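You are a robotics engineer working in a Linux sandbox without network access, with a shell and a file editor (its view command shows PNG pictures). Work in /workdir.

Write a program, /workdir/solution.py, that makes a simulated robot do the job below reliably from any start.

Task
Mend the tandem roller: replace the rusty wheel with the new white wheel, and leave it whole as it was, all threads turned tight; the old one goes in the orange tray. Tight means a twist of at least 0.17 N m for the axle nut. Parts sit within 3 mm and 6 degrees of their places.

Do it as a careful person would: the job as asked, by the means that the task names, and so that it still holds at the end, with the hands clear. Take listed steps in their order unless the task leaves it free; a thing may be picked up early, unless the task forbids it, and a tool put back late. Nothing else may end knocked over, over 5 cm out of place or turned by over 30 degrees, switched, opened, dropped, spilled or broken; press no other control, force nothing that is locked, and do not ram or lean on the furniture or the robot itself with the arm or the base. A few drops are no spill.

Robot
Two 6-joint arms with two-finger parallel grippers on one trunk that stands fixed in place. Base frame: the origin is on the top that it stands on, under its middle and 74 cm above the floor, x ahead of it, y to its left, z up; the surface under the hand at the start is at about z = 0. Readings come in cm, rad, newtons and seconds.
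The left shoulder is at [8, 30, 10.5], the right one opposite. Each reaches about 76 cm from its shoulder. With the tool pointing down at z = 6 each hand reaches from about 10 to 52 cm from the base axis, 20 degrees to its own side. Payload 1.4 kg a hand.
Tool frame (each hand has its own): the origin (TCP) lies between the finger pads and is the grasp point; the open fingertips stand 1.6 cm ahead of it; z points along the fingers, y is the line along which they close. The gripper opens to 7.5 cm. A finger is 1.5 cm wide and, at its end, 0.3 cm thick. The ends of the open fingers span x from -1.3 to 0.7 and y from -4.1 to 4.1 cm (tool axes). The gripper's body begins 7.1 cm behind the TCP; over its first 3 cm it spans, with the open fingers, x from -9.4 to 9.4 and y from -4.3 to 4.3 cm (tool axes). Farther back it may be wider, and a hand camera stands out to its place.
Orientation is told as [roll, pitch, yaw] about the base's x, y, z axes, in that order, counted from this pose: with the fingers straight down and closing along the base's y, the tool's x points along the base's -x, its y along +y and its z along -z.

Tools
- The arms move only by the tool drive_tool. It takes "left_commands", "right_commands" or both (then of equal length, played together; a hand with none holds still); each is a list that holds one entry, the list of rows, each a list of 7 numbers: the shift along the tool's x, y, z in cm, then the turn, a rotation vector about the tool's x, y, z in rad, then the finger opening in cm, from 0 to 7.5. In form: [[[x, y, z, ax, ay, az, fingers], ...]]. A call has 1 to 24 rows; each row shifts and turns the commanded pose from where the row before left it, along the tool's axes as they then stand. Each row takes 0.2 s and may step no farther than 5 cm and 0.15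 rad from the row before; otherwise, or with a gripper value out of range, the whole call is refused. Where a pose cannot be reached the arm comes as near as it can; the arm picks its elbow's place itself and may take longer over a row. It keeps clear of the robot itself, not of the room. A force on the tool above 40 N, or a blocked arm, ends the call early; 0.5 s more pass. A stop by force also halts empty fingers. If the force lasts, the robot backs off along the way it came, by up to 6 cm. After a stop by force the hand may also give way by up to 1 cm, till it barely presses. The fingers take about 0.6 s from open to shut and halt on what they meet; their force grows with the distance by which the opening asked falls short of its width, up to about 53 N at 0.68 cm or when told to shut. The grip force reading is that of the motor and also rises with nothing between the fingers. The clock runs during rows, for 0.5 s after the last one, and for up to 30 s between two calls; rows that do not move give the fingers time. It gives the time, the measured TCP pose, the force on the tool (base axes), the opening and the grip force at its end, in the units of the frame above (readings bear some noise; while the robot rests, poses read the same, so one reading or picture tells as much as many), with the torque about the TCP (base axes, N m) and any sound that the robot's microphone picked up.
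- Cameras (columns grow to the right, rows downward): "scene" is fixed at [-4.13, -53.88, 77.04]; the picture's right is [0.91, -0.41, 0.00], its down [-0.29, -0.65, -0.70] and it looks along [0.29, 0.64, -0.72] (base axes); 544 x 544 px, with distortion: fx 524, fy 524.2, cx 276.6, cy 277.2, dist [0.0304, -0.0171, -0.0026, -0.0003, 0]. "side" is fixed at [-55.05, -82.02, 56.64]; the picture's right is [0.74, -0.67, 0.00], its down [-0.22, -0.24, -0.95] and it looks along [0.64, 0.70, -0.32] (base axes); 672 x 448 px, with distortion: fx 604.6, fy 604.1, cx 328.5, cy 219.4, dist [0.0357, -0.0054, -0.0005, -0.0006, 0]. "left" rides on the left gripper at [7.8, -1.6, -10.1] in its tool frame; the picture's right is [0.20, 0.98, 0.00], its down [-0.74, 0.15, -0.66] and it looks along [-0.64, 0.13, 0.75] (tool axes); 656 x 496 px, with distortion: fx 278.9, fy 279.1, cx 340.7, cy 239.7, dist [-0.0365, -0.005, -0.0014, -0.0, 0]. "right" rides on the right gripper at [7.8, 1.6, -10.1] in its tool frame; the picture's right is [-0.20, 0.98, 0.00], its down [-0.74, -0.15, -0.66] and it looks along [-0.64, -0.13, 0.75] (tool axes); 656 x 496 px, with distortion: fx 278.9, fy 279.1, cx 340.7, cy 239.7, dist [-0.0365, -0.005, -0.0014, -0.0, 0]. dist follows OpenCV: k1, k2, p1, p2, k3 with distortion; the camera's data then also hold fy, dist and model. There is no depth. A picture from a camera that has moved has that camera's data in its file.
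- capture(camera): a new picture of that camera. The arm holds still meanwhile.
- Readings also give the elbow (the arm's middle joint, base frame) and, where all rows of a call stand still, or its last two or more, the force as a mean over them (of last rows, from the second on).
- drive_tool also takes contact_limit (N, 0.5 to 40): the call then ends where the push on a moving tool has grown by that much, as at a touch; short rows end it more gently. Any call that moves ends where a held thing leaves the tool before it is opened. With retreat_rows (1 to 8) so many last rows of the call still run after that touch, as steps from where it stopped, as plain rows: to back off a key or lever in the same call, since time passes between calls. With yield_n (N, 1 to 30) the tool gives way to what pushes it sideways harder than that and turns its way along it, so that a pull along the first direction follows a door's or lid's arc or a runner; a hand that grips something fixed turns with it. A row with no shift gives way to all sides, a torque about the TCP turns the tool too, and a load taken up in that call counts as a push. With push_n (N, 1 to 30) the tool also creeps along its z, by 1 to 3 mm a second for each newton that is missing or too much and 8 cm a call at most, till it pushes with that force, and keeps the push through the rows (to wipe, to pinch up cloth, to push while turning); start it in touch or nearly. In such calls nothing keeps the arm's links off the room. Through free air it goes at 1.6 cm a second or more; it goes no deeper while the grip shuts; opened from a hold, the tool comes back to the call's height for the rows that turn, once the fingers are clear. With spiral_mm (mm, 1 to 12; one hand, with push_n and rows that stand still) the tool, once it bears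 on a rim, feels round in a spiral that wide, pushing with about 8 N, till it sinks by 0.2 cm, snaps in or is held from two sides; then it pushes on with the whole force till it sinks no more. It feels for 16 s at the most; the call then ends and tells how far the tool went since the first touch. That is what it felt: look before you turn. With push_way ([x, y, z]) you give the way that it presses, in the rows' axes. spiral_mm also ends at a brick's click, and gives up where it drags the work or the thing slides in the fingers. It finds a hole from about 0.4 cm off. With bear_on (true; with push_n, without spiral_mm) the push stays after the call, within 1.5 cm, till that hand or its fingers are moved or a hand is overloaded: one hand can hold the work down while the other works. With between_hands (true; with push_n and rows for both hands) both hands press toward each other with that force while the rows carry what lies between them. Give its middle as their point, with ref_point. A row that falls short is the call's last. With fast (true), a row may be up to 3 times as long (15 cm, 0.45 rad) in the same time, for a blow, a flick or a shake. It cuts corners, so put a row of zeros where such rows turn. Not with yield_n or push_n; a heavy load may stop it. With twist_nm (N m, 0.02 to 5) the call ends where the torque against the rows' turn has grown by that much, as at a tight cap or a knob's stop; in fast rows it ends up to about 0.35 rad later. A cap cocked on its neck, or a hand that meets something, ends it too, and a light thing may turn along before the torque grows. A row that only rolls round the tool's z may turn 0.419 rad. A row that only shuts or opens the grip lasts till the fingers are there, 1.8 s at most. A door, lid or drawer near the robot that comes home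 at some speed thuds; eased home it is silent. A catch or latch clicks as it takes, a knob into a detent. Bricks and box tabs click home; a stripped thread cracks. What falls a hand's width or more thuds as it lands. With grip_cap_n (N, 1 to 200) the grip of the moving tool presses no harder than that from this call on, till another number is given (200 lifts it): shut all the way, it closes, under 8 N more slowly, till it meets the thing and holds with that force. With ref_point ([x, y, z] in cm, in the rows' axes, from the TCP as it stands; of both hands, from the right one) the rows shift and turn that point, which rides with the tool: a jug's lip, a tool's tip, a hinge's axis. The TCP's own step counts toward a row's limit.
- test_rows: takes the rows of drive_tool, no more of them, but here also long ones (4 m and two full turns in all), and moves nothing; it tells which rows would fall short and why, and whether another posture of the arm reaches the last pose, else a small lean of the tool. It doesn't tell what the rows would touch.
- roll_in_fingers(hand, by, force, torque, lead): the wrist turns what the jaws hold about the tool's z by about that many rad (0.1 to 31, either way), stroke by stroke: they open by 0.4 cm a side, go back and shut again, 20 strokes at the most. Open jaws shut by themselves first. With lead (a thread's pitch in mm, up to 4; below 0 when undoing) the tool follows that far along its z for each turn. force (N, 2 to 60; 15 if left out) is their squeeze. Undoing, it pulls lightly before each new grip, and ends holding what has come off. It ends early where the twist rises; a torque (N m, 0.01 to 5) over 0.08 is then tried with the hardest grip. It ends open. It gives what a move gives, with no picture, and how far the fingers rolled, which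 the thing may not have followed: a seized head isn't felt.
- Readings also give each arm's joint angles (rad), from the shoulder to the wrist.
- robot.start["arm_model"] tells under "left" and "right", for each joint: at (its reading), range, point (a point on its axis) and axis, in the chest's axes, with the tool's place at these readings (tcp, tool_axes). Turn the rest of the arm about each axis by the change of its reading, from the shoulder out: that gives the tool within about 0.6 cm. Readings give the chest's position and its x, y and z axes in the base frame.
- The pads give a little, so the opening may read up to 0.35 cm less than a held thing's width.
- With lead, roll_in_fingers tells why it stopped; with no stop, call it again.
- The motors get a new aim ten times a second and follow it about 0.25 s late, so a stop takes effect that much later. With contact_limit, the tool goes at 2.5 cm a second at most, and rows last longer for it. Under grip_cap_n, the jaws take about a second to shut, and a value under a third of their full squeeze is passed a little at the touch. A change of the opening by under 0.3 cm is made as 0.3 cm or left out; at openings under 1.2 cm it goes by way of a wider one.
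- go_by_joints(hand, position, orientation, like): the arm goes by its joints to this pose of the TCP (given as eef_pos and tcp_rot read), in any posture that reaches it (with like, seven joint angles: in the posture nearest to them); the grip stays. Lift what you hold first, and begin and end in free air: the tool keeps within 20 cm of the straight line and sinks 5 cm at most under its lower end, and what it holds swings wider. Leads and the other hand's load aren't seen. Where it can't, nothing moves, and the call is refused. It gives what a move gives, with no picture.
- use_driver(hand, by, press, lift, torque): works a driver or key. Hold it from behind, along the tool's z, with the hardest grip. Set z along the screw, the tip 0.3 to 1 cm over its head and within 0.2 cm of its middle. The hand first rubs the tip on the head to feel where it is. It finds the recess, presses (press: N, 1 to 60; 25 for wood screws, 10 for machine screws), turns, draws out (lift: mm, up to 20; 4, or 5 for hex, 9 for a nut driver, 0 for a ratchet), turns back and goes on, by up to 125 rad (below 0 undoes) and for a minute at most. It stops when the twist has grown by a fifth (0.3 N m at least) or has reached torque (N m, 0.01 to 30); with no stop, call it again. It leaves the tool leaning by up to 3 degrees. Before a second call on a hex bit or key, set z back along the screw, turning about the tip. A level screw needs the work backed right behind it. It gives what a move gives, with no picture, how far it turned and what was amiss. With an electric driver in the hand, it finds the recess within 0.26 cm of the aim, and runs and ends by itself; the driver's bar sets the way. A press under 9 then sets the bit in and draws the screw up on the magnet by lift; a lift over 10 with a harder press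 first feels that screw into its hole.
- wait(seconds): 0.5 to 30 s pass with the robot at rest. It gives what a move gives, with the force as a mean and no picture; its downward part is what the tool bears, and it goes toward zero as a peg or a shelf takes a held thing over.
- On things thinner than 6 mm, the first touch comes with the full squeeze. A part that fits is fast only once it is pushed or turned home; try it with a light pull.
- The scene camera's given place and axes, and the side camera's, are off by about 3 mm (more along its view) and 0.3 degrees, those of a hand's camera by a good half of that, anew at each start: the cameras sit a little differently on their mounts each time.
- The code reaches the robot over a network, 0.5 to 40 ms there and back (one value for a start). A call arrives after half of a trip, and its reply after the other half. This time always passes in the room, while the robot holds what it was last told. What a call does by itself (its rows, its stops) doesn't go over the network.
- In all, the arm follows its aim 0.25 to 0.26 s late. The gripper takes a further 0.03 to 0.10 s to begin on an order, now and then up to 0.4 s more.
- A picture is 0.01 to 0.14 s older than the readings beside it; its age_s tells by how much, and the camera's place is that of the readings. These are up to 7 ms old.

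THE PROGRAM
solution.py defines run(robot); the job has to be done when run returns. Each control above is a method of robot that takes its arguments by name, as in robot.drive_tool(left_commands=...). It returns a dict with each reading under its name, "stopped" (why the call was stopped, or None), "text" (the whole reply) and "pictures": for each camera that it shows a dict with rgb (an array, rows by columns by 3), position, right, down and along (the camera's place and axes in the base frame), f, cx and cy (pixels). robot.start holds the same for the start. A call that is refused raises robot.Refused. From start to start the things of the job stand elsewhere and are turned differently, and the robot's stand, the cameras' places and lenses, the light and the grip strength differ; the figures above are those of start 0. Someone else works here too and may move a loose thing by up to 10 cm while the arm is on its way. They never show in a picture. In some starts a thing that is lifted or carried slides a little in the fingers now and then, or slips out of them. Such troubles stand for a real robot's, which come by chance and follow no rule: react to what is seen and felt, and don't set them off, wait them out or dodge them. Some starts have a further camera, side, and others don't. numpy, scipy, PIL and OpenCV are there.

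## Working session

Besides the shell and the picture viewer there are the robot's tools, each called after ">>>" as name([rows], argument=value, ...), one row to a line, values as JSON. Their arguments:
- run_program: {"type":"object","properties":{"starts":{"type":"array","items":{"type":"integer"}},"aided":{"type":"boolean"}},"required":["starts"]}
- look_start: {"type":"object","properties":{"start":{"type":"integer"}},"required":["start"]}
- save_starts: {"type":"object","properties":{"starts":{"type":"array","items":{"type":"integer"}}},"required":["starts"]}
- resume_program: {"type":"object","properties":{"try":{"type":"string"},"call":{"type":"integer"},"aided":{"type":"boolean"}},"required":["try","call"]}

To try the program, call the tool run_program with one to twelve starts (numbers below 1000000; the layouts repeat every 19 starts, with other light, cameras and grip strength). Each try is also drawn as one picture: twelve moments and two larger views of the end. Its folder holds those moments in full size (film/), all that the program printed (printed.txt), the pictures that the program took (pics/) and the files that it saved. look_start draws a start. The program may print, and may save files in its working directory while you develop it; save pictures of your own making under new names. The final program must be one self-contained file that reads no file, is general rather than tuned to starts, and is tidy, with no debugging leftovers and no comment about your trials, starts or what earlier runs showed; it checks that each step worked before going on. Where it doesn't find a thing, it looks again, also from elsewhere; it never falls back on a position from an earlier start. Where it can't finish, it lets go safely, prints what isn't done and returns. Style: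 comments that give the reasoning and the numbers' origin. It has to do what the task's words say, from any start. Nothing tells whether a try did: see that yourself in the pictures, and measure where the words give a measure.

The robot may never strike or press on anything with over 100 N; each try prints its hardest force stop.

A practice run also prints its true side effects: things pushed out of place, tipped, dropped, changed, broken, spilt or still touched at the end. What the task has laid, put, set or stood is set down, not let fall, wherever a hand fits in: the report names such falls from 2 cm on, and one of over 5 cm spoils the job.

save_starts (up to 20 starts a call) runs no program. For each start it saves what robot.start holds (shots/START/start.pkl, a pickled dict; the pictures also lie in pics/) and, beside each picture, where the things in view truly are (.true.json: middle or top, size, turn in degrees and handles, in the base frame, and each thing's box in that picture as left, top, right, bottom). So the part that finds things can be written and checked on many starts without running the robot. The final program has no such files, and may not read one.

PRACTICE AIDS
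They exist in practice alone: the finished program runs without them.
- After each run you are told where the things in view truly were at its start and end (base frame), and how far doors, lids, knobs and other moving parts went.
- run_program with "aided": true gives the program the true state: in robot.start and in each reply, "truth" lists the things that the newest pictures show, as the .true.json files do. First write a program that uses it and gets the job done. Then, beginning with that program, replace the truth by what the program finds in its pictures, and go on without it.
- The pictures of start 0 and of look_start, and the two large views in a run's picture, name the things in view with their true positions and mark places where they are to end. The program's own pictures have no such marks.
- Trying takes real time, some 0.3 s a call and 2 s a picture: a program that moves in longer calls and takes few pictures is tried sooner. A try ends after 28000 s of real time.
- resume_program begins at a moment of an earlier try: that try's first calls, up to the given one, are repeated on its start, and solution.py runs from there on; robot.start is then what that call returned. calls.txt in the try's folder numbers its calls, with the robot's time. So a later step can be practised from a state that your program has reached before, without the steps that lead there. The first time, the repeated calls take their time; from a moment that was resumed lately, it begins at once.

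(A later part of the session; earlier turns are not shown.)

```bash
cd /workdir && cat build.sh && cat ed.py && wc -l src/p/*.py src/dev.py && cat src/p/1_geometry.py src/p/2_vision.py
```

```text
cd /workdir; cat src/p/[1-5]_*.py > src/sol.py
cat > solution.py <<EOT
import sys
sys.path.insert(0, '/workdir/src')
import dev
def run(robot):
    dev.run(robot, $1)
EOT
def rep(f,a,b):
    import glob
    p=glob.glob('/workdir/src/p/%s_*.py'%f)[0] if len(str(f))==1 else f
    s=open(p).read(); assert s.count(a)==1,(f,s.count(a),a); open(p,'w').write(s.replace(a,b))
def between(f,a,b,new):
    import glob
    p=glob.glob('/workdir/src/p/%s_*.py'%f)[0] if len(str(f))==1 else f
    s=open(p).read(); assert s.count(a)==1,(f,s.count(a),a); i=s.index(a); j=s.index(b,i+1) if b else len(s); open(p,'w').write(s[:i]+new+s[j:])
   97 src/p/1_geometry.py
  264 src/p/2_vision.py
  115 src/p/3_things.py
  280 src/p/4_arm.py
  633 src/p/5_job.py
  104 src/dev.py
 1493 total
"""Mend a tandem roller: swap its rusty wheel for the spare white one.

The thumb nuts come off and go on the table, then the side plate; the rusty wheel goes in the tray,
the spare on its stud; plate and nuts go back, and the nuts are tightened.

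The motors' readings are degrees off, while the parts fit within a millimetre or two. So the roller,
which is bolted down, serves as a gauge: each picture from a hand that shows it corrects that arm's
model, and a held part is measured in the same picture. Lengths are in cm, angles in rad.
"""
import cv2
import numpy as np
from scipy.spatial.transform import Rotation

X, Y, Z = np.eye(3)


class Trouble(Exception):
    """A step did not work out."""


# ---------------------------------------------------------------------------------------- geometry

def turn(vector):
    """Rotation matrix of a rotation vector."""
    return cv2.Rodrigues(np.asarray(vector, float))[0]


def turn_vector(matrix):
    return Rotation.from_matrix(matrix).as_rotvec()


def unit(v):
    return v / np.maximum(np.linalg.norm(v, axis=-1, keepdims=True), 1e-12)


def wrap(angle):
    return (angle + np.pi) % (2 * np.pi) - np.pi


class Pose:
    """A rigid frame: position p and axes R (columns). Calling it takes points out of the frame."""

    def __init__(self, p=(0, 0, 0), R=np.eye(3)):
        self.p, self.R = np.array(p, float), np.array(R, float)

    def __mul__(self, other):
        return Pose(self.p + self.R @ other.p, self.R @ other.R)

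    def __call__(self, points):
        return np.asarray(points, float) @ self.R.T + self.p

    @property
    def inv(self):
        return Pose(-self.R.T @ self.p, self.R.T)

    @property
    def yaw(self):
        """Heading of the y axis, which stays level both in a lying part and in a pitched hand."""
        return np.arctan2(-self.R[0, 1], self.R[1, 1])

    @property
    def tilt(self):
        return np.arccos(min(1.0, abs(self.R[2, 2])))

    def moved(self, shift=(0, 0, 0), spin=(0, 0, 0)):
        """Shifted, and turned about its own origin, both in the outer axes."""
        return Pose(self.p + shift, turn(spin) @ self.R)

    def gap(self, other):
        """The shift and spin that lead from this pose to the other."""
        return np.r_[other.p - self.p, turn_vector(other.R @ self.R.T)]

    def apart(self, other):
        """Distance as seen from above."""
        return np.hypot(*(other.p - self.p)[:2])


def level(p, yaw=0.0):
    return Pose(p, turn(Z * yaw))


class Solid:
    """An upright prism: a rectangle round (x, y), grown by a radius, up to a height."""

    def __init__(self, x=0.0, y=0.0, half=(0, 0), radius=0.0, top=0.0):
        self.middle, self.half, self.radius, self.top = np.array([x, y]), np.array(half), radius, top

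    def distance(self, points):
        """Level distance from the wall, below 0 inside."""
        d = np.abs(points[..., :2] - self.middle) - self.half
        return np.linalg.norm(np.maximum(d, 0), axis=-1) + np.minimum(d.max(-1), 0) - self.radius


def grid(xs, ys, z=0.0):
    return np.stack(np.broadcast_arrays(xs[:, None], ys[None, :], z), -1)


# ------------------------------------------------------------------------------------------ seeing

STEP = 0.25  # cell of the plan view: about one pixel of the fixed cameras
TABLE = grid(np.arange(0, 58, STEP), np.arange(-44, 48, STEP))  # what either hand can reach

# How the colour changes across an edge, going outward, as weights of red, green and blue.
LIGHTER = np.ones(3) / 3
BLUER = np.array([-0.5, 0.0, 0.5])
GREYER = np.array([-0.4, 0.0, 0.6])  # zero on the tan table, lit or shaded; below zero on brass and orange
REDDER = np.array([1.0, 0.0, 0.0])  # both rust and white stand out from black in red
ANYHOW = np.zeros(3)  # shiny steel may be lighter or darker than what is next to it


class View:
    """A picture with its camera. free marks the pixels that show the room, not the hand itself."""

    def __init__(self, picture):
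        self.rgb = cv2.GaussianBlur(picture["rgb"].astype(np.float32), (0, 0), 0.6)  # against grain
        u, _, vt = np.linalg.svd(np.array([picture[k] for k in ("right", "down", "along")]).T)
        self.pose = Pose(picture["position"], u @ vt)
        self.f = np.array([picture["f"], picture.get("fy", picture["f"])])
        self.c = np.array([picture["cx"], picture["cy"]]) - 0.5  # OpenCV counts from a pixel's middle
        self.dist = np.array(picture.get("dist", np.zeros(5)), float)
        self.whole = np.pad(np.ones(np.array(self.rgb.shape[:2]) - 6, np.uint8), 3)
        self.free = self.whole.copy()
        self.table = None  # the bare table's colour in this camera

    def pixels(self, points):
        """Pixels of points in the camera's frame. The clips keep the lens polynomial from folding back."""
        depth = np.maximum(points[..., 2], 1e-3)
        x, y = np.clip(points[..., 0] / depth, -2, 2), np.clip(points[..., 1] / depth, -2, 2)
        k1, k2, p1, p2, k3 = self.dist[:5]
        r = x * x + y * y
        s = np.minimum(r, 3.0)
        g = 1 + s * (k1 + s * (k2 + s * k3))
        return self.c + self.f * np.stack([x * g + 2 * p1 * x * y + p2 * (r + 2 * x * x),
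                                           y * g + 2 * p2 * x * y + p1 * (r + 2 * y * y)], -1)

    def project(self, points):
        return self.pixels(self.pose.inv(points))

    @staticmethod
    def sample(image, uv):
        flat = uv.reshape(len(uv), -1, 2).astype(np.float32)
        out = cv2.remap(image, flat, None, cv2.INTER_LINEAR, borderMode=cv2.BORDER_CONSTANT)
        return out.reshape(uv.shape[:-1] + image.shape[2:])

    def sees(self, uv):
        return self.sample(self.free, uv) > 0

    def blank(self, points, rim=7):
        """Leaves out the pixels covered by the hull of points in the camera's frame."""
        hull = cv2.convexHull(self.pixels(points).round().astype(np.int32))
        cv2.fillConvexPoly(self.free, hull, 0)
        cv2.polylines(self.free, [hull], True, 0, rim)

    def usual_colour(self, points):
        uv = self.project(points)
        seen = self.sees(uv)
        return np.median(self.sample(self.rgb, uv)[seen], 0) if seen.sum() > 20 else None

    def colours(self, points):
        """What is seen at points, as a mask for each colour, and which points are seen at all.

        Colours are log ratios to the table's, which cancels the light and the camera's cast. Each limit
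        lies about midway between the table and the stuff: steel and white are 0.25 bluer, the base is 0.9
        darker, the clamps are 1.0 bluer, brass and orange 0.4 to 1.0 less blue, orange and rust 0.35 less green.
        """
        uv = self.project(points)
        ratio = np.log((self.sample(self.rgb, uv) + 3) / (self.table + 3))
        light, blue, green = ratio.mean(-1), ratio[..., 2] - ratio[..., 0], ratio[..., 1] - ratio[..., 0]
        return {"dark": (light < -0.5) & (blue > 0.0),
                "steel": (light > -0.55) & (blue > 0.11) & (blue < 0.55),
                "white": (light > -0.15) & (blue > 0.08) & (blue < 0.55),
                "blue": blue > 0.55,
                "brass": (blue < -0.22) & (green > 0.33 * blue),
                "orange": (blue < -0.55) & (green < -0.27),
                "rust": (blue > -0.7) & (green < -0.17) & (light < -0.25),
                "table": (np.abs(blue + 0.02) < 0.13) & (np.abs(green) < 0.1) & (light > -0.9)}, self.sees(uv)


def sightings(view, thing, height):
    """Where the thing may stand on a surface of that height: poses, the likeliest first.

    The picture is redrawn from above. The thing's marks (a colour that is, or is not, in a band along some
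    walls) are matched at each place and heading, and their shares multiplied, which asks for all of them.
    """
    masks, seen = view.colours(TABLE + Z * (height + thing.face))
    around = ("table", True) if height == 0 else (thing.marks[0][0], False)
    marks = thing.marks + [(*around, thing.solids[:1], 0.8, 0.8 + thing.yard)]
    matches = [np.where(seen, masks[colour] == wanted, 0.45).astype(np.float32)  # what is hidden is in doubt
               for colour, wanted, *_ in marks]
    cells = int((thing.extent + thing.yard + 1) / STEP)
    reach = np.arange(-cells, cells + 1) * STEP
    best, heading = np.zeros(seen.shape), np.zeros(seen.shape)
    for yaw in [0.0] if thing.round else np.arange(-np.pi / 2, np.pi / 2, np.pi / 36):
        local, score = level((0, 0, 0), yaw).inv(grid(reach, reach)), 1.0
        for match, (_, _, solids, near, far) in zip(matches, marks):
            distance = np.min([solid.distance(local) for solid in solids], 0)
            band = ((distance > near) & (distance < far)).astype(np.float32)
            score = score * cv2.filter2D(match, -1, band / band.sum())
        heading, best = np.where(score > best, yaw, heading), np.maximum(score, best)
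    poses = []
    while best.max() > thing.least and len(poses) < 5:
        cell = np.unravel_index(best.argmax(), best.shape)
        poses.append(level(TABLE[cell] + Z * height, heading[cell]))
        poses[-1].score = best.max()
        best[np.linalg.norm(TABLE - TABLE[cell], axis=-1) < thing.extent + 1] = 0
    return poses


def likeness(view, thing, pose):
    """How much of what is seen of the thing's face has its colour, if it lies at pose."""
    colour, _, solids, near, far = thing.marks[0]
    reach = np.arange(-thing.extent, thing.extent, STEP)
    points = grid(reach, reach, thing.face)
    distance = solids[0].distance(points)
    masks, seen = view.colours(pose(points))
    seen &= (distance > near) & (distance < far)
    return (masks[colour] & seen).sum() / max(seen.sum(), 10)


def edges(points, tangents, outwards, change):
    """Edge samples as rows of 12: place, tangent, outward way, change of colour."""
    return np.hstack([np.broadcast_to(a, np.shape(points)) for a in (points, tangents, outwards, change)])


def line(a, b, outward, change, step=0.4):
    a, b = np.array(a, float), np.array(b, float)
    n = max(1, round(np.linalg.norm(b - a) / step))
    return edges(a + np.outer((np.arange(n) + 0.5) / n, b - a), unit(b - a), outward, change)


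def circle(centre, radius, change, count):
    angles = np.arange(count) * 2 * np.pi / count
    out = np.c_[np.cos(angles), np.sin(angles), 0 * angles]
    return edges(np.array(centre) + radius * out, np.cross(Z, out), out, change)


def box_outline(low, high, eye, change, step=0.4, corner=0.2):
    """A box's silhouette: the foot of the walls that face the eye, the top of the others."""
    rows = []
    for axis in (0, 1):
        for side, wall in ((-1, low[axis]), (1, high[axis])):
            a, b = np.array(low) + corner, np.array(high) - corner
            a[axis] = b[axis] = wall
            a[2] = b[2] = low[2] if (eye[axis] - wall) * side > 0 else high[2]
            rows.append(line(a, b, side * np.eye(3)[axis], change, step))
    return np.vstack(rows)


def facing(rows, eye):
    return ((eye - rows[:, :3]) * rows[:, 6:9]).sum(1) > 0


def unhidden(rows, eye, boxes):
    """The rows whose line of sight passes through none of the boxes."""
    points, keep = rows[:, :3], np.ones(len(rows), bool)
    way = eye - points + 1e-9
    for low, high in boxes:
        a, b = (np.array(low) - points) / way, (np.array(high) - points) / way
        enter, leave = np.minimum(a, b).max(1), np.maximum(a, b).min(1)
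        keep &= (enter > leave) | (leave < 0)
    return rows[keep]


def lay(view, rows, pose):
    """Pixels and outward normals of edge samples; pose is the thing's in the camera's frame."""
    uv, ahead, outside = (view.pixels(pose(rows[:, :3] + 0.01 * d)) for d in (0, rows[:, 3:6], rows[:, 6:9]))
    normal = unit(ahead - uv)[:, ::-1] * (1, -1)
    return uv, normal * np.where(((outside - uv) * normal).sum(1) < 0, -1, 1)[:, None]


def seek(view, uv, normal, change, reach):
    """Looks up to reach pixels along each normal for the steepest fitting edge, near ones preferred."""
    steps = np.arange(-reach - 1, reach + 1.1, 0.5)
    across = np.array([-1.2, 0, 1.2])[:, None] * (normal[:, ::-1] * (1, -1))[:, None, None]
    probes = uv[:, None, None] + steps[:, None, None] * normal[:, None, None] + across
    profile = view.sample(view.rgb, probes).mean(2)
    rise = profile[:, 2:] - profile[:, :-2]
    slope = np.where(change.any(1)[:, None], (rise * change[:, None]).sum(2), np.abs(rise).mean(2))
    slope[~view.sees(probes[:, 1:-1, 1])] = 0
    a, b, c, steps = slope[:, :-2], slope[:, 1:-1], slope[:, 2:], steps[2:-2]
    merit = np.where((b >= a) & (b >= c), b, 0) / (1 + (steps / reach) ** 2)
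    i, k = np.arange(len(uv)), merit.argmax(1)
    a, b, c = a[i, k], b[i, k], c[i, k]
    offset = steps[k] + 0.25 * (a - c) / np.minimum(a - 2 * b + c, -1e-6)  # a parabola's peak
    return offset, (merit[i, k] > 0) & (b > 2.0)  # 2 grey levels a pixel is above the grain


class Fit:
    """Lays an outline onto a picture's edges, coarse to fine, by robust least squares.

    place(x) gives the thing's pose in the camera's frame, spread how far each x may be from 0. The result
    is x, with the count and share of the outline's visible samples that lie on an edge.
    """

    def __init__(self, view, outline, place, spread, reaches, start=None):
        prior = np.array(spread, float) ** -2
        x = np.zeros(len(prior)) if start is None else np.array(start, float)
        for reach in reaches:
            rows = outline(place(x).inv.p)
            uv, normal = lay(view, rows, place(x))
            seen = view.sees(uv) if len(rows) else np.zeros(0, bool)
            self.count, self.share = 0, 0.0
            if seen.sum() < 6:
                break
            rows, uv, normal = rows[seen], uv[seen], normal[seen]
            offset, found = seek(view, uv, normal, rows[:, 9:], reach)
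            goal = uv + offset[:, None] * normal

            def miss(values):
                return ((view.pixels(place(values)(rows[:, :3])) - goal) * normal).sum(1)

            slope = np.stack([miss(x + 1e-4 * d) - miss(x) for d in np.eye(len(x))], 1) / 1e-4
            for scale in reach * np.array([0.5, 0.3, 0.2, 0.2]):
                r = miss(x)
                weight = found / (1 + (r / scale) ** 2) ** 2 / (2 * scale) ** 2
                x = x - np.linalg.solve(slope.T @ (weight[:, None] * slope) + np.diag(prior),
                                        slope.T @ (weight * r) + prior * x)
            good = found & (np.abs(miss(x)) < 0.7)
            self.count, self.share = int(good.sum()), float(good.mean())
            self.dbg = (goal, miss(x), found, rows, normal)
        self.x = x


def fit_thing(view, thing, guess, spread, axes=np.eye(3), reaches=(10, 6, 4, 3, 2, 2)):
    """Fits the thing near the guess; spread holds three shifts and three spins in the given axes."""
    def pose(x):
        return guess.moved(axes @ x[:3], axes @ x[3:])

    camera = view.pose.inv
    fit = Fit(view, thing.outline, lambda x: camera * pose(x), spread, reaches)
    fit.pose = pose(fit.x)
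    return fit


def fit_camera(view, roller, lost):
    """The camera's true pose from the roller's outline. A lost camera may be 6 degrees and 2 cm off."""
    def place(x):
        return view.pose.moved(x[:3], x[3:]).inv * roller.pose

    starts = [np.zeros(6)]
    if lost:
        # 45 pixels are 9 degrees. Try shifts and rolls of the whole outline, and start from the best.
        rows = roller.outline(place(starts[0]).inv.p)
        soft = cv2.GaussianBlur(view.rgb, (0, 0), 2.0)
        shifts = grid(*[np.arange(-45, 46, 3.0)] * 2)[..., :2].reshape(-1, 2)
        ranked = []
        for roll in np.radians([-6, -3, 0, 3, 6]):
            uv, normal = lay(view, rows, place(np.r_[0, 0, 0, view.pose.R[:, 2] * roll]))
            at = uv[:, None] + shifts
            step = view.sample(soft, at + 3 * normal[:, None]) - view.sample(soft, at - 3 * normal[:, None])
            score = (np.clip((step * rows[:, None, 9:]).sum(2), -20, 20) * view.sees(at)).sum(0)
            du, dv = shifts[score.argmax()] / view.f
            ranked.append((score.max(), np.r_[0, 0, 0, view.pose.R @ (dv, -du, roll)]))
        starts += [x for _, x in sorted(ranked, key=lambda pair: -pair[0])[:3]]
    spread = [1.5] * 3 + [0.08] * 3 if lost else [0.25] * 3 + [0.012] * 3
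    fit = max((Fit(view, roller.outline, place, spread, (12, 8, 5, 3, 2, 2), x) for x in starts),
              key=lambda fit: fit.count)
    fit.pose = view.pose.moved(fit.x[:3], fit.x[3:])
    return fit
```

```bash
cd /workdir && cat src/p/3_things.py src/p/4_arm.py
```

```text
# -------------------------------------------------------------------------------------- the things
# All sizes are the parts' own, measured in close pictures. A thing's origin lies in its underside.

STUD_Y = 3.6  # the studs stand at y = -3.6 and 3.6 in the roller's frame
STUD_TOP = 4.55
WHEEL_SEAT, PLATE_SEAT, NUT_SEAT = 1.6, 3.3, 3.6  # heights of the mounted parts' undersides
THREAD_START = 4.2  # a loose nut sinks to here over the stud's plain tip
LEAD = 0.1  # M6


class Thing:
    pose = None
    round = False
    yard = 0.8  # width of the band round it that must look like its ground
    least = 0.35  # the score from which a sighting is worth a closer look


class Stand(Thing):
    """The robot's own trunk and the feet of its arms."""
    name, pose = "stand", Pose()
    solids = [Solid(radius=6.5, top=9), Solid(radius=4.5, top=99)] + [
        solid for y in (-30, 30) for solid in (Solid(5, y, (3.5, 10), top=0.6), Solid(6, y, radius=4.5, top=14))]


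class Roller(Thing):
    """The fixed part: black base, back plate with spacers and studs, blue clamps."""
    name, face, extent, least = "roller", 1.5, 13.5, 0.15
    base = Solid(0.5, 0, (5, 12.5), top=1.3)
    clamps = [Solid(0.7, y, (0.9, 1.5), top=2.4) for y in (-10.7, 10.7)]
    solids = [base, Solid(0.7, 0, (2.1, 10.2), top=1.5)] + clamps + [
        solid for side in (-1, 1) for solid in (Solid(0.7, side * 7.8, (2.1, 0.7), top=PLATE_SEAT),
                                                Solid(0, side * STUD_Y, radius=0.3, top=STUD_TOP))]
    marks = [("dark", True, [base], -1.6, -0.2), ("blue", True, clamps, -9, 0)]

    def outline(self, eye):
        """Only edges that stay the same while the roller is taken apart."""
        clamps = [(np.array([-0.2, y - 1.49, 1.7]), np.array([1.58, y + 1.49, 1.95])) for y in (-10.72, 10.72)]
        mounted = [((-1.6, -8.7, 1.6), (3.0, 8.7, 3.7)), ((2.3, -1.8, 3.0), (3.0, 1.8, 5.0)),
                   ((-2.5, -6.1, 1.6), (2.5, 6.1, 3.3)), ((-1.3, -4.9, 3.6), (1.3, 4.9, 5.0))]
        back = box_outline((-1.39, -10.19, 1.4), (2.77, 10.19, 1.5), eye, -LIGHTER, 0.25)
        grey = np.vstack([box_outline((-4.5, -12.49, 0.1), (5.43, 12.49, 1.13), eye, LIGHTER, 0.5),
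                          back[np.abs(back[:, 1]) > 8.7]])
        grey = unhidden(grey, eye, [(low - (0.2, 0.2, 0.5), high + (0.2, 0.2, 0.1)) for low, high in clamps])
        return unhidden(np.vstack([grey] + [box_outline(*clamp, eye, -BLUER, 0.3) for clamp in clamps]), eye, mounted)

    def seat(self, side, height):
        return self.pose * Pose((0, side * STUD_Y, height))


class Tray(Thing):
    name, face, extent, yard, floor = "orange tray", 1.5, 9.6, 3.0, 0.4
    solids = [Solid(half=(7.5, 6), top=floor)] + [
        solid for side in (-1, 1) for solid in (Solid(side * 7.25, 0, (0.25, 6), top=3),
                                                Solid(0, side * 5.75, (7.5, 0.25), top=3))]
    marks = [("orange", True, solids[:1], -3, -0.3)]

    def outline(self, eye):
        return box_outline((-7.5, -6.0, 0.0), (7.5, 6.0, 3.0), eye, GREYER, 0.5, 1.0)

    def seat(self):
        return level((*self.pose.p[:2], self.floor))

    def holds(self, pose):
        return self.pose is not None and self.solids[0].distance(self.pose.inv(pose.p)) < -2 and pose.p[2] < 1


class Nut(Thing):
    """width is what the fingers close on, tips where their ends go, play how far they open beyond it."""
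    name, face, extent, round = "axle nut", 1.0, 1.2, True
    width, tips, play = 2.4, (0, 0, 0.3), 1.4
    pitch = 0.0  # of the hand that turns it
    solids = [Solid(radius=1.2, top=1.3)]
    marks = [("brass", True, solids, -9, -0.2)]
    underside = circle((0, 0, 0), 1.2, ANYHOW, 8)[:, :3]

    def outline(self, eye):
        """The knurl, midway between its crests and roots, stands on a narrow collar 0.4 cm high."""
        rim = circle((0, 0, 0.39), 1.165, GREYER, 40)
        rim[~facing(rim, eye), 2] = 1.3
        return np.vstack([rim, circle((0, 0, 1.3), 0.325, ANYHOW, 16)])


class Wheel(Thing):
    face, extent, round = 1.6, 2.4, True
    width, tips, play = 4.8, (0, 0, 0.2), 1.5
    solids = [Solid(radius=2.4, top=1.6)]
    underside = circle((0, 0, 0), 2.4, ANYHOW, 12)[:, :3]

    def __init__(self, colour):
        self.colour, self.name = colour, {"white": "new white wheel", "rust": "rusty wheel"}[colour]
        self.marks = [(colour, True, self.solids, -1.1, -0.3), (colour, False, self.solids, -9, -1.45)]

    def outline(self, eye):
        """The upper face: its rim and the bearing's black seal."""
        rings = [(2.39, ANYHOW, 48), (1.04, REDDER, 24), (0.76, -REDDER, 16)]
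        return np.vstack([circle((0, 0, 1.6), *ring) for ring in rings])


class Plate(Thing):
    """The side plate, held by its upright tab. Its origin is midway between its holes."""
    name, face, extent = "side plate", 0.3, 9.0
    width, tips, play = 0.38, (2.61, 0, 0.5), 1.8
    solids = [Solid(0.7, 0, (2.1, 8.5), top=0.3), Solid(2.61, 0, (0.19, 1.7), top=1.6)]
    marks = [("steel", True, solids[:1], -9, -0.3)]
    underside = grid(np.array([-1.4, 0, 2.8]), np.linspace(-8.5, 8.5, 13)).reshape(-1, 3)

    def outline(self, eye):
        above = eye * Z + (0.7, 0, 0)  # from here only upper edges are seen
        face = np.vstack([box_outline((-1.4, -8.5, 0.3), (2.8, 8.5, 0.3), above, ANYHOW, 0.35, 0.5)]
                         + [circle((0, y, 0.3), 0.37, ANYHOW, 14) for y in (-STUD_Y, STUD_Y)])
        tab = (2.42, -1.7, 1.6), (2.8, 1.7, 1.6)
        return np.vstack([unhidden(face, eye, [((2.35, -1.8, 0.0), (2.9, 1.8, 1.7))]),
                          box_outline(*tab, above, ANYHOW, 0.3, 0.05)])


# ---------------------------------------------------------------------------------------- the arms

DOWN = np.diag([-1.0, 1.0, -1.0])  # the tool's axes at roll, pitch and yaw 0
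TIPS = 1.6  # the fingertips ahead of the TCP
# Friction holds each joint still until its aim is this far off (rad); measured as the lag of slow moves.
STICK = np.array([6.0, 18.0, 17.0, 9.5, 9.0, 10.0]) / 1000
# Points on one finger, a wedge with a flat front and a sloping back; y counts from its inner face.
FINGER = np.array([(0.56, 0, 1.6), (0.56, 0.35, 1.6), (-0.6, 0, 1.6), (-0.6, 0.35, 1.6), (-1.2, 0.45, 0.9),
                   (-1.9, 0.5, 0.1), (-2.6, 0.6, -0.7), (-3.4, 0.8, -1.6), (-4.2, 1.0, -2.5), (0.56, 0.55, 0.3),
                   (0.56, 0.8, -1.3), (0.56, 2.5, -6.2), (0.56, 2.5, -8), (0.56, 0.3, -8), (-4.6, 0.2, -6),
                   (-4.6, 2.5, -6)])
BODY = grid(np.array([-9.4, 0, 9.4]), np.array([-4.3, 0, 4.3]), -7.1).reshape(-1, 3)


def pointing_down(yaw, pitch=0.0):
    return turn(Z * yaw) @ turn(Y * pitch) @ DOWN


def fingers(width):
    return [(FINGER + Y * width / 2) * (1, side, 1) for side in (-1, 1)]


def finger_outline(width):
    """The dark fingers' edges as the hand's own camera sees them."""
    rows = []
    for side in (-1, 1):
        def at(x, y, z):
            return x, side * (width / 2 + y), z
        rows += [line(at(0.56, 0.342, 1.2), at(0.563, 0.713, -0.9), side * Y, LIGHTER, 0.2),
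                 line(at(0.59, 0.985, -1.8), at(0.597, 2.232, -4.8), side * Y, LIGHTER, 0.25),
                 line(at(-0.86, -0.011, 1.2), at(-4.178, 0.168, -2.5), -side * Y, LIGHTER, 0.35),
                 line(at(0.56, 0.08, 1.474), at(0.56, 0.2, 1.474), Z, LIGHTER, 0.04)]
    return np.vstack(rows)


class Arm:
    """Moves a hand to true poses.

    q are the motors' angles and aim the angles that they are told; the rows sent are the steps between
    the tool poses of successive aims. The true pose is that of q plus each joint's offset.
    """

    def __init__(self, robot, side):
        self.robot, self.side = robot, side
        model, chest = robot.start["arm_model"][side], np.array(robot.start["chest position"])
        self.used = [i for i, axis in enumerate(model["axis"]) if np.any(axis)]
        self.rest, self.limits, self.pivots, axes = (np.array(model[key])[self.used]
                                                     for key in ("at", "range", "point", "axis"))
        self.pivots, self.axes = self.pivots + chest, unit(axes)
        u, _, vt = np.linalg.svd(np.array(model["tool_axes"]).T)
        self.tool = Pose(np.array(model["tcp"]) + chest, u @ vt)
        self.offsets, self.shift, self.trim, self.fixes = np.zeros(6), np.zeros(3), np.zeros(6), []
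        self.mount, self.table = None, None  # the camera's pose in the hand, and how it sees the table
        self.part, self.held = None, None  # what the hand holds, and its pose in the hand
        self.opening = self.told = 7.5
        self.read(robot.start)
        self.aim, self.doubt = self.q.copy(), np.full(6, 4.0)
        self.home = self.pose

    # The model.

    def chain(self, q):
        """The tool's pose at these angles, its Jacobian, and where the joints are."""
        link, pivots, axes = Pose(), [], []
        for pivot, axis, angle in zip(self.pivots, self.axes, q - self.rest):
            pivots.append(link(pivot))
            axes.append(link.R @ axis)
            R = turn(axis * angle)
            link = link * Pose(pivot - R @ pivot, R)
        tool = link * self.tool
        return tool, np.vstack([np.cross(axes, tool.p - pivots).T, np.transpose(axes)]), pivots

    def solve(self, goal, q):
        for _ in range(25):
            tool, jacobian, _ = self.chain(q)
            gap = tool.gap(goal)
            if np.abs(gap).max() < 2e-4:
                return q
            step = np.linalg.lstsq(jacobian, gap, rcond=None)[0]
            q = q + step * min(1.0, 0.5 / np.abs(step).max())
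        return None

    def bearing(self, point):
        return np.arctan2(*(point - self.pivots[0])[1::-1])

    def joints_for(self, goal):
        """The motors' angles, elbow up, that truly put the tool at goal, or None."""
        bearing = self.bearing(goal.p)
        seed = np.array([bearing * self.axes[0, 2], 0.5, 1.4, 1.25, 1.57,
                         wrap(goal.yaw - bearing) * np.sign(self.axes[5, 2])])
        q = self.solve(goal.moved(-self.trim[:3], -self.trim[3:]), seed)
        return None if q is None else q - self.offsets

    def spare(self, q):
        return -1.0 if q is None else min((q - self.limits[:, 0]).min(), (self.limits[:, 1] - q).min())

    def room(self, goal):
        """How far the joint nearest to its end would be from it at goal; below 0 if out of reach."""
        return self.spare(self.joints_for(goal))

    def posture(self, goal):
        """Like joints_for, but where the wrist cannot bend far enough the hand leans outward."""
        outward = turn(Z * self.bearing(goal.p)) @ -Y
        for lean in np.arange(0, 0.7, 0.03):
            q = self.joints_for(goal.moved(spin=lean * outward))
            if self.spare(q) > 0.02:
                return q
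        raise Trouble(f"the {self.side} hand cannot reach {goal.p.round()}")

    def read(self, reply):
        self.reply = reply
        self.read_pose = Pose(reply[self.side + "_eef_pos"],
                              Rotation.from_euler("xyz", reply[self.side + "_tcp_rot"]).as_matrix() @ DOWN)
        angles = np.array(reply[self.side + "_joint angles"])[self.used]
        q = self.solve(self.read_pose, angles)  # the pose is given with more digits than the angles
        self.q = angles if q is None else q
        self.width = reply[self.side + "_gripper_width"]
        self.torque = reply[self.side + "_wrist_torque"][2]

    @property
    def pose(self):
        return self.chain(self.q + self.offsets)[0].moved(self.trim[:3], self.trim[3:])

    def fix(self, true_pose):
        """Takes in a pose seen by the camera.

        The offsets (some 0.03 rad) and the roller's misplacement by the fixed camera (some 0.6 cm) are
        fitted to the last sightings; trim is the rest, mostly backlash, so that the newest holds exactly.
        """
        self.fixes = self.fixes[-24:] + [(self.q, true_pose)]
        weight = 1 / np.array([0.12] * 3 + [0.005] * 3)
        prior = 1 / np.array([0.03] * 6 + [0.6, 0.6, 0.1])
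        for _ in range(2):
            rows, gaps = [np.diag(prior)], [-prior * np.r_[self.offsets, self.shift]]
            for q, seen in self.fixes:
                tool, jacobian, _ = self.chain(q + self.offsets)
                rows.append(weight[:, None] * np.hstack([jacobian, np.eye(6, 3)]))
                gaps.append(weight * tool.moved(self.shift).gap(seen))
            step = np.linalg.lstsq(np.vstack(rows), np.concatenate(gaps), rcond=None)[0]
            self.offsets, self.shift = self.offsets + step[:6], self.shift + step[6:]
        self.trim = self.chain(self.q + self.offsets)[0].gap(true_pose)

    # Moving.

    def send(self, aims, free=True, **options):
        """Sets the fingers to self.opening, then plays the aims. Gives the reason of a stop, or None.

        A joint that slid freely rests STICK short of its aim, which tells what the aim really is.
        """
        rows = [[0.0] * 6 + [float(self.opening)]] * (self.opening != self.told or not aims)
        aims = [np.clip(aim, self.limits[:, 0] + 0.01, self.limits[:, 1] - 0.01) for aim in aims]
        tools, before = [self.chain(aim)[0] for aim in [self.aim] + aims], self.q
        for a, b in zip(tools, tools[1:]):
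            step = a.inv * b
            rows.append([*map(float, step.p), *map(float, turn_vector(step.R)), float(self.opening)])
        try:
            self.read(self.robot.drive_tool(**{self.side + "_commands": [rows]}, **options))
        except self.robot.Refused as refusal:
            raise Trouble(f"a move of the {self.side} hand was refused: {refusal}") from None
        self.told, self.aim = self.opening, aims[-1] if aims else self.aim
        if self.reply["stopped"] or "out of reach" in self.reply["text"]:  # the aim has been reset
            self.aim, self.doubt = self.q.copy(), np.full(6, 4.0)
            return self.reply["stopped"] or "out of reach"
        if free:
            way = np.sign(self.aim - self.q)
            slid = ((self.q - before) * way > 0.004) & (np.abs(self.aim - self.q) > 0.3 * STICK)
            gain = slid * self.doubt / (self.doubt + 1)
            self.aim = np.clip(self.aim + gain * (self.q + way * STICK - self.aim),
                               self.q - 1.7 * STICK, self.q + 1.7 * STICK)
            self.doubt = self.doubt * (1 - gain) + 0.03
        return None

    def aims_along(self, poses):
        """Aims through the poses, each joint led by its friction in the way that it goes."""
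        path = [self.q]
        for q in map(self.posture, poses):  # extra steps keep the rows short where the posture changes much
            path += list(np.linspace(path[-1], q, int(np.abs(q - path[-1]).max() / 0.33) + 2)[1:])
        aims, lead = [], np.clip(self.aim - self.q, -STICK, STICK)
        for a, b in zip(path, path[1:]):
            lead = np.clip(lead + 6 * (b - a), -STICK, STICK)
            aims.append(b + lead)
        return aims + aims[-1:]  # a last row at rest lets the arm catch up

    def between(self, here, goal, step):
        """Poses on the straight line, turning the way round that the last joint allows."""
        change = self.posture(goal) - self.posture(here)
        swing = change[5] * np.sign(self.axes[5, 2]) + change[0] * self.axes[0, 2]
        lean = turn_vector(goal.R @ (turn(Z * swing) @ here.R).T)
        # 0.1 rad a row leaves room for the lead within the limit of 0.15.
        n = int(max(np.linalg.norm(goal.p - here.p) / step, (abs(swing) + np.linalg.norm(lean)) / 0.1)) + 1
        return [Pose(here.p + s * (goal.p - here.p), turn(s * lean) @ turn(s * swing * Z) @ here.R)
                for s in np.arange(1, n + 1) / n]

    def follow(self, poses, free=True):
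        aims = self.aims_along(poses)
        for i in range(0, len(aims), 23):
            stop = self.send(aims[i:i + 23], free and i + 23 >= len(aims), fast=True)
            if stop and stop != "out of reach":
                raise Trouble(f"the {self.side} hand {stop}")

    def travel(self, goal, step=1.0, free=True):
        self.follow(self.between(self.pose, goal, step), free)

    def settle(self, goal, point=(0, 0, TIPS), within=(0.07, 0.12, 0.015, 0.03), tries=10):
        """Nudges the joints until that point of the hand is within (sideways, height, lean, twist) of goal.

        A joint that breaks loose jumps by about a fifth of STICK, so each nudge moves as few as will do
        and leaves the others resting well inside their friction. Gives the miss in units of within.
        """
        allowed = np.array(within)[[0, 0, 1, 2, 2, 3]]
        boost = np.zeros(6)
        for attempt in range(tries + 1):
            here = self.pose
            gap = (here * Pose(point)).gap(goal * Pose(point)) / allowed
            miss = max(np.hypot(*gap[:2]), abs(gap[2]), np.hypot(*gap[3:5]), abs(gap[5]))
            if miss < 1 or attempt == tries:
                return miss
            jacobian = self.chain(self.q + self.offsets)[1]
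            jacobian[:3] += np.cross(jacobian[3:].T, here.R @ point).T
            jacobian = jacobian / allowed[:, None]
            scatter = ((jacobian * STICK * 0.2) ** 2).sum(0) + 0.02
            choices = []
            for choice in range(1, 64):
                some, move = (choice >> np.arange(6)) & 1 > 0, np.zeros(6)
                move[some] = np.linalg.lstsq(jacobian[:, some], gap, rcond=None)[0]
                choices.append((((jacobian @ move - gap) ** 2).sum() + scatter[some].sum(), move))
            move = min(choices, key=lambda pair: pair[0])[1]
            way, before = np.sign(move), self.q
            boost *= way * boost > 0
            resting = np.clip(self.aim, self.q - 0.6 * STICK, self.q + 0.6 * STICK)
            if self.send([np.where(way == 0, resting, self.q + move + way * 0.85 * STICK + boost)], fast=True):
                return np.inf
            stuck = (self.q - before) * way < np.minimum(0.0015, 0.5 * np.abs(move))
            boost = np.where(stuck, boost + way * 0.12 * STICK, 0)

    def roll(self, start, centre, by, rise=0.0, pull=0.0, free=False, **options):
        """Swings the hand from the pose start round the upright through centre, rising as it goes.

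        pull lifts the aim by so much more at the end. Gives the reason of a stop, or None.
        """
        n = int(abs(by) / 0.25) + 1  # a whole stroke then fits in one call
        poses = [Pose(centre + Z * s * rise, turn(Z * s * by)) * start.moved(-centre) for s in np.arange(1, n + 1) / n]
        aims = self.aims_along(poses + [poses[-1].moved(Z * pull)] * 2 * bool(pull))
        for k in range(n - 1):  # the wrist's motors trail the others' by about a third of a row
            aims[k] = aims[k] + (aims[k + 1] - aims[k]) * (0, 0, 0, 0.3, 0.3, 0.3)
        return self.send(aims, free, fast=True, **options)

    def grips(self, part):
        """The pads give by up to 0.35 cm, but by little on the thin tab."""
        return max(part.width - 0.4, part.width / 2) < self.width < part.width + 0.2

    def jaws(self, opening):
        self.opening = opening
        self.send([], free=False)

    # Looking.

    def links(self):
        """The arm as sets of points whose hulls hold it: links 7 cm thick, and the hand."""
        cube = np.vstack([grid(*[np.array([-3.5, 3.5])] * 2, z).reshape(-1, 3) for z in (-3.5, 3.5)])
        joints = self.chain(self.q + self.offsets)[2] + [self.pose(-9 * Z)]
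        return [np.vstack([a + cube, b + cube]) for a, b in zip(joints, joints[1:])] + [
            self.pose(points) for points in (*fingers(self.width), np.vstack([BODY, BODY - 6 * Z]))]

    def capture(self):
        view = View(self.robot.capture(camera=self.side)["pictures"][self.side])
        if self.mount is None:
            # The camera sits some millimetres off its given place; the fingers in its picture tell how.
            given = self.read_pose.inv * view.pose
            fit = Fit(view, lambda eye: finger_outline(self.width), lambda x: given.moved(x).inv,
                      [0.3] * 3, (10, 6, 4, 3, 2))
            self.mount = given.moved(fit.x) if fit.share > 0.5 else given
            self.cal = (fit.x, fit.share)
        view.pose, view.table = self.pose * self.mount, self.table
        for finger in fingers(self.width):
            view.blank(self.mount.inv(finger))
        view.free[int(view.pixels(self.mount.inv((0, 0, -5.0)))[1]):] = 0  # the gripper's body
        return view
```

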